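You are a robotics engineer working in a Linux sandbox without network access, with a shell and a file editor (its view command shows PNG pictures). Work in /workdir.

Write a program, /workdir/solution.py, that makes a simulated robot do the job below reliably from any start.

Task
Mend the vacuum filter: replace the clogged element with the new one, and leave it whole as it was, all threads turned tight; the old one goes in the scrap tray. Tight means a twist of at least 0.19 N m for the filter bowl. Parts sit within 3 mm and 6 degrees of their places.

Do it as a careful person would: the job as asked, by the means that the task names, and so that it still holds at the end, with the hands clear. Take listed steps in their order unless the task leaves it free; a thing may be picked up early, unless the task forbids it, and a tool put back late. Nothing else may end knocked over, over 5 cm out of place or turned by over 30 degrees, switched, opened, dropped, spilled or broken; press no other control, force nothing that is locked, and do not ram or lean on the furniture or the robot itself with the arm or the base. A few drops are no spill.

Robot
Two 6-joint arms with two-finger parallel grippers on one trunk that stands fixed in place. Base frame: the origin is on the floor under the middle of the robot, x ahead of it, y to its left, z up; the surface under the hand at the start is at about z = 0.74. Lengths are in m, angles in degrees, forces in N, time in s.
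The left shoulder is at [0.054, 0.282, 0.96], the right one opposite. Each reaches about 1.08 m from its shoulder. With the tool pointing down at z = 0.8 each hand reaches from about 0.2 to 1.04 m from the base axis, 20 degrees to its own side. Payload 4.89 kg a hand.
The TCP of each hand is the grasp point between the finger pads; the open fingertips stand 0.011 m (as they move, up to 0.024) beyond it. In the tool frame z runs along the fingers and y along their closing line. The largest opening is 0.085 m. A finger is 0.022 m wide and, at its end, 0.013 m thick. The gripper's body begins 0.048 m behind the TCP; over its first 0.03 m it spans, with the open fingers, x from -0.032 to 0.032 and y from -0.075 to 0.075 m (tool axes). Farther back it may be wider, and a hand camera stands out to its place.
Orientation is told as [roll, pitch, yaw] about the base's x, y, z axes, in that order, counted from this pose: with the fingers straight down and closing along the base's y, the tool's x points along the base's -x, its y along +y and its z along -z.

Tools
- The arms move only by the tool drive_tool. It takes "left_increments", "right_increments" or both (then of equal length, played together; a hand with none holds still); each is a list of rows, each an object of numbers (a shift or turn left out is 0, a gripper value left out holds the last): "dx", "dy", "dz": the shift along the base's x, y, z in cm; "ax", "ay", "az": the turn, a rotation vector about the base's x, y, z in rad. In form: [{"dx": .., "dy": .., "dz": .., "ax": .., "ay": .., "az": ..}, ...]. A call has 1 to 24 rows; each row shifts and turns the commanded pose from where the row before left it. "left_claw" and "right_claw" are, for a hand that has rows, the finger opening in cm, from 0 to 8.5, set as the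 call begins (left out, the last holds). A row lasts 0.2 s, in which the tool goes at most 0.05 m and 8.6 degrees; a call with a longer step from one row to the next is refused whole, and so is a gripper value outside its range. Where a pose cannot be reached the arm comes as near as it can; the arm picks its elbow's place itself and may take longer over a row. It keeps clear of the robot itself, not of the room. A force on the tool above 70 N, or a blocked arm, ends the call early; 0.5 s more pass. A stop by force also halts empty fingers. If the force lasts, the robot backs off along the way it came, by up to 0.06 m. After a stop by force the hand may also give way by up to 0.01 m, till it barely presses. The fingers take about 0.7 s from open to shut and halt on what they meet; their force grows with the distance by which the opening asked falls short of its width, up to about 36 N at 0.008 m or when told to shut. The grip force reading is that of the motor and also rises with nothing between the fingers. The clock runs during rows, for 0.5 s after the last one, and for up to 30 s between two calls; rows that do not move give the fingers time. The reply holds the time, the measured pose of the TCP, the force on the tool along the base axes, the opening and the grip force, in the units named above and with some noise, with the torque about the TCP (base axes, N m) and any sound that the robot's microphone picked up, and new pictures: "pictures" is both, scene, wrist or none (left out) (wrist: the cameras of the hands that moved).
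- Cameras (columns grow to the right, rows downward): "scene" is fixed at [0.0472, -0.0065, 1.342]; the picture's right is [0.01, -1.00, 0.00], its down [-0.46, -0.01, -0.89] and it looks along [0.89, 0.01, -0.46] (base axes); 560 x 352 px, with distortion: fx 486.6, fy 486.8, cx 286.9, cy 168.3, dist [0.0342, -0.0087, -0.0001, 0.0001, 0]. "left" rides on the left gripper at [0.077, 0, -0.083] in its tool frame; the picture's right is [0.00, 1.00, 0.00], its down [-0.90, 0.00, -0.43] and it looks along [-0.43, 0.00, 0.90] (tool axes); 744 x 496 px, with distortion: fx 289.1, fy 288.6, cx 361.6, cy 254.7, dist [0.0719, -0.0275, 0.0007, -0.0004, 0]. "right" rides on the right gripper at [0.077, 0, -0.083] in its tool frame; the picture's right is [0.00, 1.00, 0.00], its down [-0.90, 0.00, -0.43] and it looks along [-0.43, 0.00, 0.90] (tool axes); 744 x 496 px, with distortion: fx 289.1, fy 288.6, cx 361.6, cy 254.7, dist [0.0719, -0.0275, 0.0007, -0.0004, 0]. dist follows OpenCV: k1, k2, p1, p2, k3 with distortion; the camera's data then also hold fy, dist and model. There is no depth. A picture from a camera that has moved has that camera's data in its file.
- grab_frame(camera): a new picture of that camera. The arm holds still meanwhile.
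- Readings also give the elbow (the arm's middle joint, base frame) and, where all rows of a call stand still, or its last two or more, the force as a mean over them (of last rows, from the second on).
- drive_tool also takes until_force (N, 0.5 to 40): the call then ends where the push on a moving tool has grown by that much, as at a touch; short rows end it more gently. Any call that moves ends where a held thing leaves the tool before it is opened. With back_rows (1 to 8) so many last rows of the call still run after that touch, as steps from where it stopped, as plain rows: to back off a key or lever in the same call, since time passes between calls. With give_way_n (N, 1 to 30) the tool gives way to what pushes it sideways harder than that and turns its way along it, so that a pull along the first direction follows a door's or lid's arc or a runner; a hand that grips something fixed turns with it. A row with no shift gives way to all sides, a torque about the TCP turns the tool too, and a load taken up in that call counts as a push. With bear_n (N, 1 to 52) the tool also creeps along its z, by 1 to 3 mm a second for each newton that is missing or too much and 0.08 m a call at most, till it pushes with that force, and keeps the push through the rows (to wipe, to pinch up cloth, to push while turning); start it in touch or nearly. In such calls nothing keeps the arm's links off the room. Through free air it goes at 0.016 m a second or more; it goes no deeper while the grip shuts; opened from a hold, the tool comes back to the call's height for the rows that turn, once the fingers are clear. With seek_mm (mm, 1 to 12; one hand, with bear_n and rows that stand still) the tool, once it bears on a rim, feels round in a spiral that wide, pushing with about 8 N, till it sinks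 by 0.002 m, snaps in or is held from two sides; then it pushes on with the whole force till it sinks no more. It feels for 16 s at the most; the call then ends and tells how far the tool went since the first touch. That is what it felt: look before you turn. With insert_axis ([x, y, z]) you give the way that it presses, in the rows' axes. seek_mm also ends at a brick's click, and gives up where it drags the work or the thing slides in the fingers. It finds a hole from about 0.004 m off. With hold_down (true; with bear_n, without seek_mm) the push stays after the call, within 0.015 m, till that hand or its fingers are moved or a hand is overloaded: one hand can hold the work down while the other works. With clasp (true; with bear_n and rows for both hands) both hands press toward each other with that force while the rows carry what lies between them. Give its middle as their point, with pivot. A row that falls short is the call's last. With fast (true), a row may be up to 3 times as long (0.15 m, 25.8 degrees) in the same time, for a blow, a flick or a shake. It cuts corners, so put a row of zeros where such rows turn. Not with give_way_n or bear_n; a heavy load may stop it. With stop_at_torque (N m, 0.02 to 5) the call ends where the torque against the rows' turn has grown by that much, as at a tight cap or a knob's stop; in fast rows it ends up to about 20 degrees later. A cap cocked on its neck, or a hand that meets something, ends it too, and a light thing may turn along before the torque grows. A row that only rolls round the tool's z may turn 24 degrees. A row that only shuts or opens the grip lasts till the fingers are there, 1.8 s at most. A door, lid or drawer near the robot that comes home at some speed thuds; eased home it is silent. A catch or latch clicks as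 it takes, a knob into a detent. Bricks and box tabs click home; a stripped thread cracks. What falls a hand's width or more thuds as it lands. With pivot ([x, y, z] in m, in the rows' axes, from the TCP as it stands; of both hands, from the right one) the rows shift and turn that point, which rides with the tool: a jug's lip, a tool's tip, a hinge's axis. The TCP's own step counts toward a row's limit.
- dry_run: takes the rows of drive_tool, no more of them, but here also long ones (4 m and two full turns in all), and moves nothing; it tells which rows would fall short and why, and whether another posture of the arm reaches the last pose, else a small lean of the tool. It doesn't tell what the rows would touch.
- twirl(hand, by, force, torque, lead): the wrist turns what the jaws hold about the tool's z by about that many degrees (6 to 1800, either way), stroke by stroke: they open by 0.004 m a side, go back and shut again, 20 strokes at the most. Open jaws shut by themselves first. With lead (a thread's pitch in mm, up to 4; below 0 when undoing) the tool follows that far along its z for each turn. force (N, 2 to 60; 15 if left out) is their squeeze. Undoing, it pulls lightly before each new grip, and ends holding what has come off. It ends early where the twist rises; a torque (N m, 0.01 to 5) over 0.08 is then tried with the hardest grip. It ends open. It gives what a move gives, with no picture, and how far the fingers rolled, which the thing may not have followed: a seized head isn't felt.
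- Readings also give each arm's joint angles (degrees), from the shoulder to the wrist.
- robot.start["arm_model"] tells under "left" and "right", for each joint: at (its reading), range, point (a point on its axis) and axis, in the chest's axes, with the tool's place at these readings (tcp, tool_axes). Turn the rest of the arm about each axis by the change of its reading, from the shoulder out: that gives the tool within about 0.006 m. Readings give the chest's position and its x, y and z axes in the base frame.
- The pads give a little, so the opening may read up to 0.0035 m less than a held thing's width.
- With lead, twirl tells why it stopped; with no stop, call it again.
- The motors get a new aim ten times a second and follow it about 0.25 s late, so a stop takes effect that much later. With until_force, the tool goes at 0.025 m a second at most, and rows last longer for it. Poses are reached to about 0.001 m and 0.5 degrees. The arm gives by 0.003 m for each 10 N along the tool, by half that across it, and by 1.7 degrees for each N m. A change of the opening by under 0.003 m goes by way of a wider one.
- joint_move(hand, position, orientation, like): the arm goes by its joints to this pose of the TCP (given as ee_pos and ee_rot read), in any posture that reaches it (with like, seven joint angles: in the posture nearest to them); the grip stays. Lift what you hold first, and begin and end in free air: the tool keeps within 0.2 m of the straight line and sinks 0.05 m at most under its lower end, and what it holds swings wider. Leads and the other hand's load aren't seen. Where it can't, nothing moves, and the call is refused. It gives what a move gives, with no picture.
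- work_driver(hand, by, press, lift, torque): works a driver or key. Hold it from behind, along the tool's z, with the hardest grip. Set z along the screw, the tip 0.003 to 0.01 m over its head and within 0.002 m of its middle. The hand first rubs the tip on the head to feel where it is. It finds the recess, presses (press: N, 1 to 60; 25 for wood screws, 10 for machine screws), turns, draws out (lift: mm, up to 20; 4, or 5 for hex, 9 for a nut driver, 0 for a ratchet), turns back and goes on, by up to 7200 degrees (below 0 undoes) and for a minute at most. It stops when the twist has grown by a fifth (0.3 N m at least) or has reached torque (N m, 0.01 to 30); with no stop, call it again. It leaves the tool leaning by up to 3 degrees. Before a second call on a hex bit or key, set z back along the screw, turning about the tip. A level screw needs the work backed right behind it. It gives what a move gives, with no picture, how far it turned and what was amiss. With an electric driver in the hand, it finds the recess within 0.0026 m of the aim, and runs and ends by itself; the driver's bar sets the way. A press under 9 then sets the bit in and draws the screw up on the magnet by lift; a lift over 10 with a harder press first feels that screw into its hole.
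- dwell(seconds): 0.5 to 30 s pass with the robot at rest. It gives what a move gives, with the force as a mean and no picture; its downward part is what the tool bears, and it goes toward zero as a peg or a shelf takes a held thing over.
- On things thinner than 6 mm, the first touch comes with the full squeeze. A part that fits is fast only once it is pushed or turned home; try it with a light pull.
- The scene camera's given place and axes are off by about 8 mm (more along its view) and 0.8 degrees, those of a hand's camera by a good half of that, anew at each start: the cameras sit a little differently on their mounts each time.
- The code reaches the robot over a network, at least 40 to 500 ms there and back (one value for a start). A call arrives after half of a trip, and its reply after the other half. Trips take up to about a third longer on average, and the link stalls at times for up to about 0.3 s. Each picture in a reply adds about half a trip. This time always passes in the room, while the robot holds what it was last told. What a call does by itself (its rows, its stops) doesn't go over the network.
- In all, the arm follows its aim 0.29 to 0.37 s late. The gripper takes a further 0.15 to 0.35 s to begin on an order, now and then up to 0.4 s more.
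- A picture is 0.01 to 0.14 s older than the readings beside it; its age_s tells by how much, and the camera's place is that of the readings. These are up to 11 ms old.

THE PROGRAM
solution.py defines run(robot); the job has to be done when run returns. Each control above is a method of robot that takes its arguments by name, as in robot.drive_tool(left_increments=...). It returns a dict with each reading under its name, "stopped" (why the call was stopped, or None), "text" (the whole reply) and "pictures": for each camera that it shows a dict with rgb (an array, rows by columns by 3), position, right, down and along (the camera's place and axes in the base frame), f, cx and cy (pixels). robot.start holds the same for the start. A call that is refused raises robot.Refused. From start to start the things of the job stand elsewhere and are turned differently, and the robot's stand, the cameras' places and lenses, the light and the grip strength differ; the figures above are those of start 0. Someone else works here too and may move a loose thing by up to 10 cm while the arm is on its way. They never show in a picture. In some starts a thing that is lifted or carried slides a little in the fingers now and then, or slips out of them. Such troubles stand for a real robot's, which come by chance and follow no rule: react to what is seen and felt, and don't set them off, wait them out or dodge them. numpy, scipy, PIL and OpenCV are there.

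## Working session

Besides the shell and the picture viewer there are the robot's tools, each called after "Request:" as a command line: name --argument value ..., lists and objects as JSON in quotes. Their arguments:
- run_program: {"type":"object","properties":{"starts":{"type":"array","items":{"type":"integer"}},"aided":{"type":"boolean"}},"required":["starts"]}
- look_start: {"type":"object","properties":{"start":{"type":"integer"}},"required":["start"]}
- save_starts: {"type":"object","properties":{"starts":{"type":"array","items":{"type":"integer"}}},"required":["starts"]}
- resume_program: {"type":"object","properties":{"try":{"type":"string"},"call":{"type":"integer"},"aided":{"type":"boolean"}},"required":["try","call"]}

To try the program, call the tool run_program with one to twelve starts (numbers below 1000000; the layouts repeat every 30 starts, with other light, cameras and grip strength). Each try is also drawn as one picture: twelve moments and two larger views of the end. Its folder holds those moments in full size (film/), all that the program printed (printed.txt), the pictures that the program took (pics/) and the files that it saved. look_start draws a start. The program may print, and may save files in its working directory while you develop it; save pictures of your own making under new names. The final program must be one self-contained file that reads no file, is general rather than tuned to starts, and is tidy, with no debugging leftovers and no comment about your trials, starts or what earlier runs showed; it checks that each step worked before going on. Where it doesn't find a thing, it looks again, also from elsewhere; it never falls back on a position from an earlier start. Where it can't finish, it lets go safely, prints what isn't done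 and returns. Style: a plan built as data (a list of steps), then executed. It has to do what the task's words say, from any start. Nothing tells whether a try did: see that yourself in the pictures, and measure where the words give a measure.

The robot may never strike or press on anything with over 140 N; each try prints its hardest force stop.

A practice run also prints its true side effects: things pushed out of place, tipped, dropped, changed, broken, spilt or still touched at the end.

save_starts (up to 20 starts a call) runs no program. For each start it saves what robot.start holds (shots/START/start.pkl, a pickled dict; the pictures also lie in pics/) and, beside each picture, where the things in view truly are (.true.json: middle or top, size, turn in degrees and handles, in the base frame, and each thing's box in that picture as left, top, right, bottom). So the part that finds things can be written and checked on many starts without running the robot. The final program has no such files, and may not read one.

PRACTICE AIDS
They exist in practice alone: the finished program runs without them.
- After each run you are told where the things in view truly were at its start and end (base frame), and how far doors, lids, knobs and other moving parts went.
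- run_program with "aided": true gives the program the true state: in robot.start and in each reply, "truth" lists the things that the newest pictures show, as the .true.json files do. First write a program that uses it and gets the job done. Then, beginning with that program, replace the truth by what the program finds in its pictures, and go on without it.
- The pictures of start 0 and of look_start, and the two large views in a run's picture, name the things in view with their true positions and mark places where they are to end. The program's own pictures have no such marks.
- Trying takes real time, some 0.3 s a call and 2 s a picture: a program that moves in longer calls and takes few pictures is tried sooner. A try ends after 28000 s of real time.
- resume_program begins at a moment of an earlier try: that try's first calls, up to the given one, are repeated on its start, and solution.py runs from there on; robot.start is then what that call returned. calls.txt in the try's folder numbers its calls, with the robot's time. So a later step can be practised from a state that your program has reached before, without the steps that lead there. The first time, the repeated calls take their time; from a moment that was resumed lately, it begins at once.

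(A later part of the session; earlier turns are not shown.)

Request:
run_program --starts '[150,153,156,159,162,165,168,171,174,176,177,179]'

```text
start 150: the program ran to its end; ended at 644 s after 316 calls; force stops 0; side effects: none; picture: runs/031_start150/film.png
truly, at the start (base frame, m): new element middle [0.878, -0.087, 0.766], turned 84.0 degrees; filter bowl middle [0.767, -0.06, 0.817], turned -135.0 degrees; clogged element middle [0.767, -0.06, 0.808], turned -135.0 degrees; scrap top [0.919, 0.12, 0.744], turned -135.0 degrees; wet pulp pot middle [0.548, -0.322, 0.756], turned -148.0 degrees; white sensor block middle [0.703, -0.449, 0.749], turned -33.0 degrees
truly, at the end (base frame, m): new element middle [0.767, -0.06, 0.808], turned 84.0 degrees; filter bowl middle [0.767, -0.06, 0.817], turned -49.0 degrees; clogged element middle [0.907, 0.132, 0.77], turned -135.0 degrees; scrap top [0.919, 0.12, 0.744], turned -135.0 degrees; wet pulp pot middle [0.548, -0.322, 0.756], turned -148.0 degrees
Trouble while trying to put the bowl back on its neck: the bowl slipped out of the fingers.
Done: the new element is in, the old one in the tray, the bowl tight at 0.33 N m.

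start 153: the program ran to its end; ended at 520 s after 268 calls; force stops 0; side effects: none; picture: runs/031_start153/film.png
truly, at the start (base frame, m): new element middle [0.638, -0.107, 0.766], turned 88.0 degrees; filter bowl middle [0.767, -0.06, 0.817], turned -135.0 degrees; clogged element middle [0.767, -0.06, 0.808], turned -135.0 degrees; scrap top [0.919, 0.12, 0.744], turned -135.0 degrees; wet pulp pot middle [0.548, -0.322, 0.756], turned -148.0 degrees; white sensor block middle [0.704, -0.449, 0.749], turned -33.0 degrees; scrap tray middle [0.919, 0.12, 0.757], turned -135.0 degrees
truly, at the end (base frame, m): new element middle [0.768, -0.06, 0.808], turned 89.0 degrees; filter bowl middle [0.767, -0.06, 0.817], turned -40.0 degrees; clogged element middle [0.901, 0.131, 0.77], turned -135.0 degrees; scrap top [0.919, 0.12, 0.744], turned -135.0 degrees; wet pulp pot middle [0.548, -0.322, 0.756], turned -148.0 degrees
Done: the new element is in, the old one in the tray, the bowl tight at 0.31 N m.

start 156: the program ran to its end; ended at 503 s after 254 calls; force stops 0; side effects: none; picture: runs/031_start156/film.png
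truly, at the start (base frame, m): new element middle [0.397, 0.014, 0.766], turned -93.0 degrees; filter bowl middle [0.435, -0.1, 0.817], turned -90.0 degrees; clogged element middle [0.435, -0.1, 0.808], turned -90.0 degrees; scrap top [0.415, 0.135, 0.744], turned -90.0 degrees; white sensor block middle [0.665, -0.42, 0.749], turned 12.0 degrees; filter leaflet middle [0.681, -0.014, 0.873], turned -101.0 degrees; scrap tray middle [0.415, 0.135, 0.757], turned -90.0 degrees; wet pulp pot middle [0.465, -0.44, 0.756], turned -103.0 degrees; paint brush middle [0.855, -0.52, 0.748], turned -110.0 degrees
truly, at the end (base frame, m): new element middle [0.435, -0.1, 0.808], turned -168.0 degrees; filter bowl middle [0.435, -0.1, 0.817], turned 3.0 degrees; clogged element middle [0.417, 0.139, 0.77], turned -90.0 degrees; scrap top [0.415, 0.135, 0.744], turned -90.0 degrees; wet pulp pot middle [0.465, -0.44, 0.756], turned -103.0 degrees; scrap tray middle [0.415, 0.135, 0.757], turned -90.0 degrees; white sensor block middle [0.665, -0.42, 0.749], turned 12.0 degrees
Done: the new element is in, the old one in the tray, the bowl tight at 0.32 N m.

start 159: the program ran to its end; ended at 519 s after 244 calls; force stops 0; side effects: none; picture: runs/031_start159/film.png
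truly, at the start (base frame, m): new element middle [0.324, -0.184, 0.766], turned -127.0 degrees; filter bowl middle [0.435, -0.05, 0.817], turned -90.0 degrees; clogged element middle [0.435, -0.05, 0.808], turned -90.0 degrees; scrap top [0.415, 0.185, 0.744], turned -90.0 degrees; filter leaflet middle [0.66, 0.022, 0.873], turned -104.0 degrees; white sensor block middle [0.665, -0.37, 0.749], turned 12.0 degrees; scrap tray middle [0.415, 0.185, 0.757], turned -90.0 degrees; wet pulp pot middle [0.465, -0.39, 0.756], turned -103.0 degrees; paint brush middle [0.855, -0.47, 0.748], turned -110.0 degrees
truly, at the end (base frame, m): new element middle [0.435, -0.05, 0.808], turned -134.0 degrees; filter bowl middle [0.435, -0.05, 0.817], turned -171.0 degrees; clogged element middle [0.416, 0.189, 0.77], turned -90.0 degrees; scrap top [0.415, 0.185, 0.744], turned -90.0 degrees; wet pulp pot middle [0.465, -0.39, 0.756], turned -103.0 degrees; scrap tray middle [0.415, 0.185, 0.757], turned -90.0 degrees; white sensor block middle [0.665, -0.37, 0.749], turned 12.0 degrees
Done: the new element is in, the old one in the tray, the bowl tight at 0.31 N m.

start 162: the program ran to its end; ended at 627 s after 289 calls; force stops 0; side effects: none; picture: runs/031_start162/film.png
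truly, at the start (base frame, m): new element middle [0.418, -0.318, 0.766], turned 177.0 degrees; filter bowl middle [0.385, -0.05, 0.817], turned -90.0 degrees; clogged element middle [0.385, -0.05, 0.808], turned -90.0 degrees; scrap top [0.365, 0.185, 0.744], turned -90.0 degrees; filter leaflet middle [0.574, 0.015, 0.873], turned -95.0 degrees; white sensor block middle [0.615, -0.37, 0.749], turned 12.0 degrees; wet pulp pot middle [0.415, -0.39, 0.756], turned -103.0 degrees; scrap tray middle [0.365, 0.185, 0.757], turned -90.0 degrees; paint brush middle [0.805, -0.47, 0.748], turned -110.0 degrees
truly, at the end (base frame, m): new element middle [0.385, -0.05, 0.808], turned -142.0 degrees; filter bowl middle [0.385, -0.05, 0.817], turned 8.0 degrees; clogged element middle [0.362, 0.184, 0.77], turned -90.0 degrees; scrap top [0.365, 0.185, 0.744], turned -90.0 degrees; wet pulp pot middle [0.415, -0.39, 0.756], turned -103.0 degrees; scrap tray middle [0.365, 0.185, 0.757], turned -90.0 degrees; white sensor block middle [0.615, -0.37, 0.749], turned 12.0 degrees
Trouble while trying to seat the new element: the fingers closed to 0.000 m, which is not on the new element.
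Done: the new element is in, the old one in the tray, the bowl tight at 0.31 N m.

start 165: the program ran to its end; ended at 451 s after 246 calls; force stops 0; side effects: none; picture: runs/031_start165/film.png
truly, at the start (base frame, m): new element middle [0.524, -0.162, 0.766], turned -156.0 degrees; filter bowl middle [0.435, -0.05, 0.817], turned -90.0 degrees; clogged element middle [0.435, -0.05, 0.808], turned -90.0 degrees; scrap top [0.415, 0.185, 0.744], turned -90.0 degrees; white sensor block middle [0.665, -0.37, 0.749], turned 12.0 degrees; scrap tray middle [0.415, 0.185, 0.757], turned -90.0 degrees; filter leaflet middle [0.709, -0.039, 0.873], turned -89.0 degrees; wet pulp pot middle [0.465, -0.39, 0.756], turned -103.0 degrees; paint brush middle [0.855, -0.47, 0.748], turned -110.0 degrees
truly, at the end (base frame, m): new element middle [0.435, -0.05, 0.808], turned -157.0 degrees; filter bowl middle [0.435, -0.05, 0.817], turned -172.0 degrees; clogged element middle [0.414, 0.186, 0.77], turned -90.0 degrees; scrap top [0.415, 0.185, 0.744], turned -90.0 degrees; wet pulp pot middle [0.465, -0.39, 0.756], turned -103.0 degrees; scrap tray middle [0.415, 0.185, 0.757], turned -90.0 degrees; white sensor block middle [0.665, -0.37, 0.749], turned 12.0 degrees
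Done: the new element is in, the old one in the tray, the bowl tight at 0.32 N m.

start 168: the program ran to its end; ended at 488 s after 253 calls; force stops 0; side effects: none; picture: runs/031_start168/film.png
truly, at the start (base frame, m): new element middle [0.514, -0.029, 0.766], turned -130.0 degrees; filter bowl middle [0.435, 0.0, 0.817], turned -90.0 degrees; clogged element middle [0.435, 0.0, 0.808], turned -90.0 degrees; scrap top [0.415, 0.235, 0.744], turned -90.0 degrees; filter leaflet middle [0.691, -0.014, 0.873], turned -96.0 degrees; wet pulp pot middle [0.465, -0.34, 0.756], turned -103.0 degrees; white sensor block middle [0.665, -0.32, 0.749], turned 12.0 degrees; scrap tray middle [0.415, 0.235, 0.757], turned -90.0 degrees
truly, at the end (base frame, m): new element middle [0.435, 0.0, 0.808], turned -132.0 degrees; filter bowl middle [0.435, 0.0, 0.817], turned 6.0 degrees; clogged element middle [0.418, 0.238, 0.77], turned -90.0 degrees; scrap top [0.415, 0.235, 0.744], turned -90.0 degrees; wet pulp pot middle [0.465, -0.34, 0.756], turned -103.0 degrees; scrap tray middle [0.415, 0.235, 0.757], turned -90.0 degrees; white sensor block middle [0.665, -0.32, 0.749], turned 12.0 degrees
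Done: the new element is in, the old one in the tray, the bowl tight at 0.31 N m.

start 171: the program ran to its end; ended at 550 s after 283 calls; force stops 0; side effects: none; picture: runs/031_start171/film.png
truly, at the start (base frame, m): new element middle [0.692, -0.047, 0.766], turned 50.0 degrees; filter bowl middle [0.767, -0.131, 0.817], turned -135.0 degrees; clogged element middle [0.767, -0.131, 0.808], turned -135.0 degrees; scrap top [0.919, 0.049, 0.744], turned -135.0 degrees; wet pulp pot middle [0.548, -0.393, 0.756], turned -148.0 degrees
truly, at the end (base frame, m): new element middle [0.767, -0.131, 0.808], turned 46.0 degrees; filter bowl middle [0.767, -0.131, 0.817], turned -39.0 degrees; clogged element middle [0.889, 0.044, 0.77], turned -135.0 degrees; scrap top [0.919, 0.049, 0.744], turned -135.0 degrees; wet pulp pot middle [0.548, -0.393, 0.756], turned -148.0 degrees
Done: the new element is in, the old one in the tray, the bowl tight at 0.32 N m.

start 174: the program ran to its end; ended at 490 s after 245 calls; force stops 0; side effects: none; picture: runs/031_start174/film.png
truly, at the start (base frame, m): new element middle [0.372, -0.241, 0.766], turned 103.0 degrees; filter bowl middle [0.385, 0.0, 0.817], turned -90.0 degrees; clogged element middle [0.385, 0.0, 0.808], turned -90.0 degrees; scrap top [0.365, 0.235, 0.744], turned -90.0 degrees; filter leaflet middle [0.562, -0.049, 0.873], turned -93.0 degrees; wet pulp pot middle [0.415, -0.34, 0.756], turned -103.0 degrees; white sensor block middle [0.615, -0.32, 0.749], turned 12.0 degrees; scrap tray middle [0.365, 0.235, 0.757], turned -90.0 degrees
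truly, at the end (base frame, m): new element middle [0.385, 0.0, 0.808], turned 104.0 degrees; filter bowl middle [0.385, 0.0, 0.817], turned -142.0 degrees; clogged element middle [0.366, 0.238, 0.77], turned -90.0 degrees; scrap top [0.365, 0.235, 0.744], turned -90.0 degrees; wet pulp pot middle [0.415, -0.34, 0.756], turned -103.0 degrees; scrap tray middle [0.365, 0.235, 0.757], turned -90.0 degrees; white sensor block middle [0.615, -0.32, 0.749], turned 12.0 degrees; filter leaflet middle [0.562, -0.049, 0.873], turned -93.0 degrees
Done: the new element is in, the old one in the tray, the bowl tight at 0.35 N m.

start 176: the program ran to its end; ended at 482 s after 251 calls; force stops 0; side effects: none; picture: runs/031_start176/film.png
truly, at the start (base frame, m): new element middle [0.524, 0.016, 0.766], turned -170.0 degrees; filter bowl middle [0.385, 0.0, 0.817], turned -90.0 degrees; clogged element middle [0.385, 0.0, 0.808], turned -90.0 degrees; scrap top [0.365, 0.235, 0.744], turned -90.0 degrees; filter leaflet middle [0.687, 0.024, 0.873], turned -88.0 degrees; white sensor block middle [0.615, -0.32, 0.749], turned 12.0 degrees; wet pulp pot middle [0.415, -0.34, 0.756], turned -103.0 degrees; scrap tray middle [0.365, 0.235, 0.757], turned -90.0 degrees
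truly, at the end (base frame, m): new element middle [0.385, 0.0, 0.808], turned -169.0 degrees; filter bowl middle [0.385, 0.0, 0.817], turned 6.0 degrees; clogged element middle [0.364, 0.237, 0.77], turned -90.0 degrees; scrap top [0.365, 0.235, 0.744], turned -90.0 degrees; wet pulp pot middle [0.415, -0.34, 0.756], turned -103.0 degrees; scrap tray middle [0.365, 0.235, 0.757], turned -90.0 degrees; white sensor block middle [0.615, -0.32, 0.749], turned 12.0 degrees
Done: the new element is in, the old one in the tray, the bowl tight at 0.31 N m.

start 177: the program ran to its end; ended at 454 s after 248 calls; force stops 0; side effects: none; picture: runs/031_start177/film.png
truly, at the start (base frame, m): new element middle [0.53, -0.073, 0.766], turned 32.0 degrees; filter bowl middle [0.435, -0.1, 0.817], turned -90.0 degrees; clogged element middle [0.435, -0.1, 0.808], turned -90.0 degrees; scrap top [0.415, 0.135, 0.744], turned -90.0 degrees; white sensor block middle [0.665, -0.42, 0.749], turned 12.0 degrees; scrap tray middle [0.415, 0.135, 0.757], turned -90.0 degrees; filter leaflet middle [0.698, 0.005, 0.873], turned -91.0 degrees; wet pulp pot middle [0.465, -0.44, 0.756], turned -103.0 degrees; paint brush middle [0.855, -0.52, 0.748], turned -110.0 degrees
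truly, at the end (base frame, m): new element middle [0.435, -0.1, 0.808], turned 33.0 degrees; filter bowl middle [0.435, -0.1, 0.817], turned -172.0 degrees; clogged element middle [0.414, 0.14, 0.77], turned -90.0 degrees; scrap top [0.415, 0.135, 0.744], turned -90.0 degrees; wet pulp pot middle [0.465, -0.44, 0.756], turned -103.0 degrees; scrap tray middle [0.415, 0.135, 0.757], turned -90.0 degrees; white sensor block middle [0.665, -0.42, 0.749], turned 12.0 degrees
Done: the new element is in, the old one in the tray, the bowl tight at 0.31 N m.

start 179: the program ran to its end; ended at 495 s after 254 calls; force stops 0; side effects: none; picture: runs/031_start179/film.png
truly, at the start (base frame, m): new element middle [0.337, -0.275, 0.766], turned -77.0 degrees; filter bowl middle [0.385, -0.05, 0.817], turned -90.0 degrees; clogged element middle [0.385, -0.05, 0.808], turned -90.0 degrees; scrap top [0.365, 0.185, 0.744], turned -90.0 degrees; filter leaflet middle [0.658, -0.022, 0.873], turned -107.0 degrees; wet pulp pot middle [0.415, -0.39, 0.756], turned -103.0 degrees; white sensor block middle [0.615, -0.37, 0.749], turned 12.0 degrees; scrap tray middle [0.365, 0.185, 0.757], turned -90.0 degrees
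truly, at the end (base frame, m): new element middle [0.385, -0.05, 0.808], turned -76.0 degrees; filter bowl middle [0.385, -0.05, 0.817], turned 7.0 degrees; clogged element middle [0.366, 0.188, 0.77], turned -90.0 degrees; scrap top [0.365, 0.185, 0.744], turned -90.0 degrees; wet pulp pot middle [0.415, -0.39, 0.756], turned -103.0 degrees; scrap tray middle [0.365, 0.185, 0.757], turned -90.0 degrees; white sensor block middle [0.615, -0.37, 0.749], turned 12.0 degrees
Done: the new element is in, the old one in the tray, the bowl tight at 0.31 N m.
```

View /workdir/runs/031_start150/film.png

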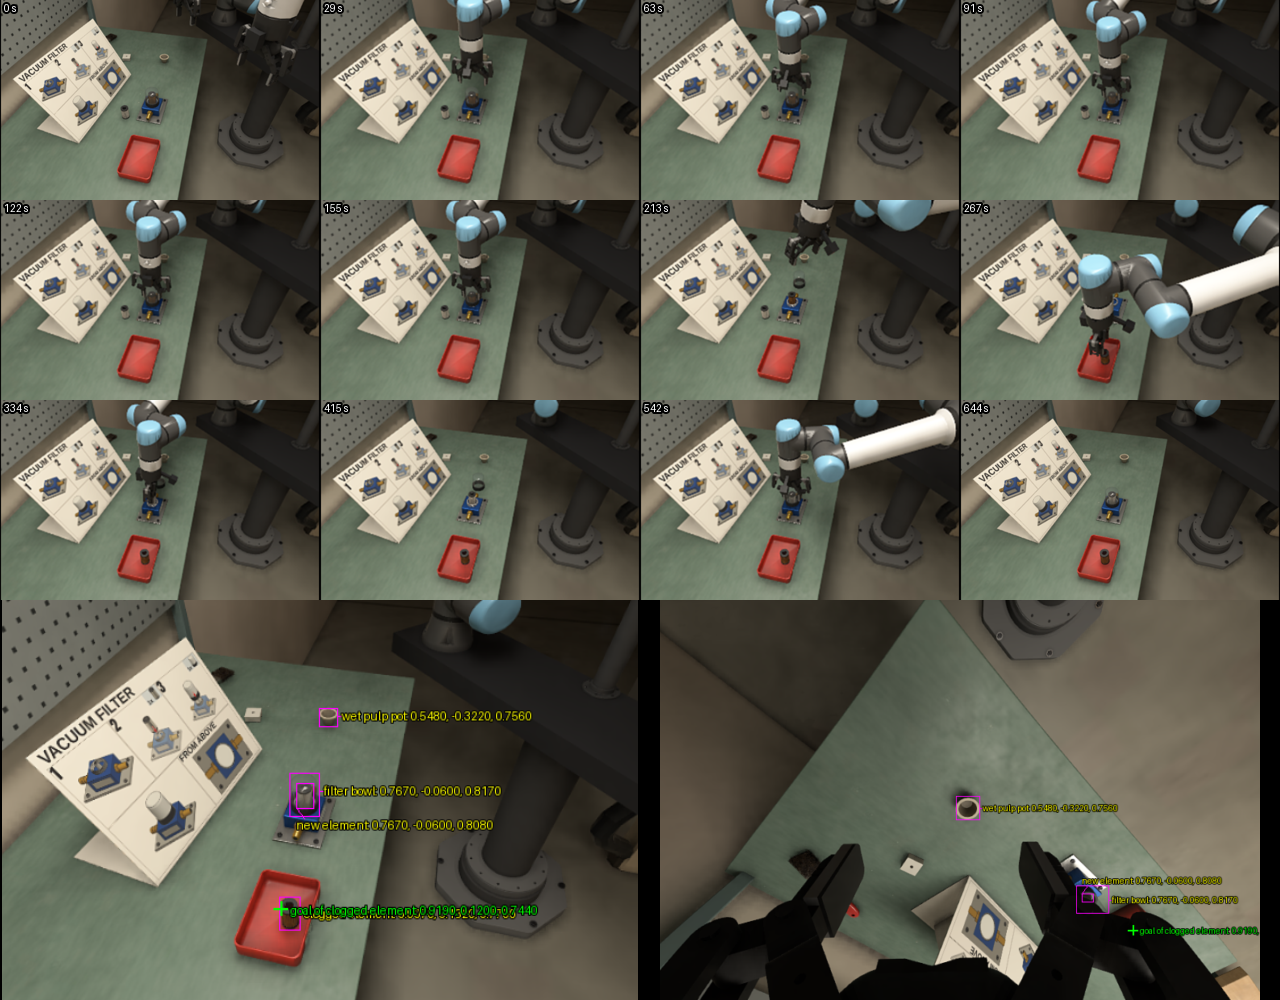

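View /workdir/runs/031_start162/film.png

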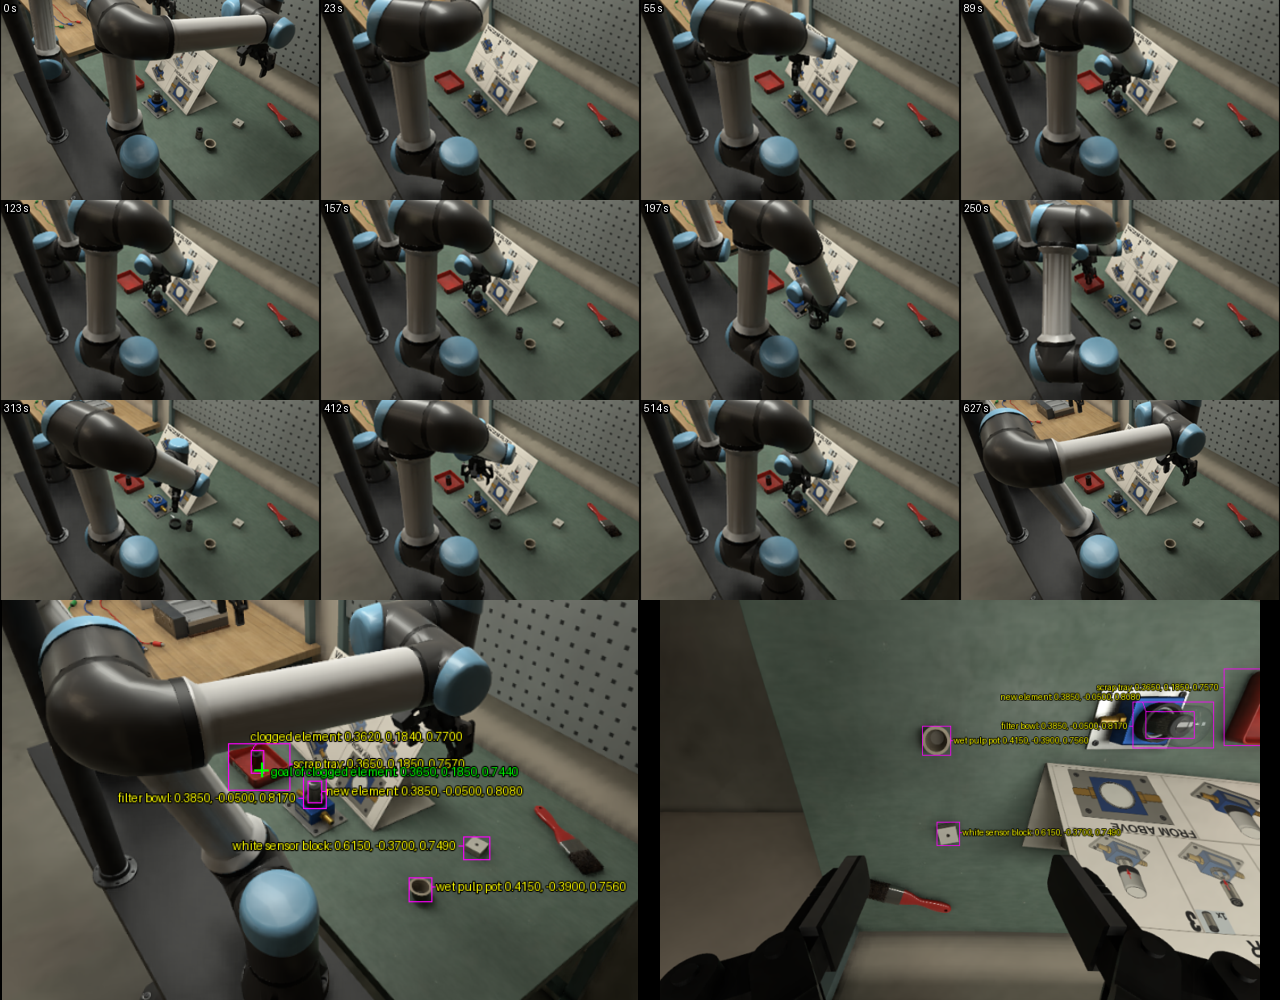

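```bash
cd /workdir; md5sum solution.py runs/031_start150/solution.py; cp solution.py dev/solution_ok3.py; ls runs/031_start162/pics | grep png | tr '\n' ' '
```

```text
f3f235914d7edd1884c1d4d6c0161b91  solution.py
f3f235914d7edd1884c1d4d6c0161b91  runs/031_start150/solution.py
000_left.png 000_right.png 000_scene.png 007_right.png 010_right.png 013_right.png 017_right.png 019_right.png 022_right.png 024_right.png 028_right.png 031_right.png 092_right.png 105_right.png 108_right.png 111_right.png 113_right.png 117_right.png 128_right.png 141_right.png 144_right.png 147_right.png 149_right.png 153_right.png 172_right.png 175_right.png 178_right.png 180_right.png 184_right.png 186_right.png 189_right.png 191_right.png 195_right.png 197_right.png 200_right.png 230_right.png 233_right.png 236_right.png 238_right.png 241_right.png 277_right.png 280_right.png 324_right.png 326_right.png 330_right.png 332_right.png 
```

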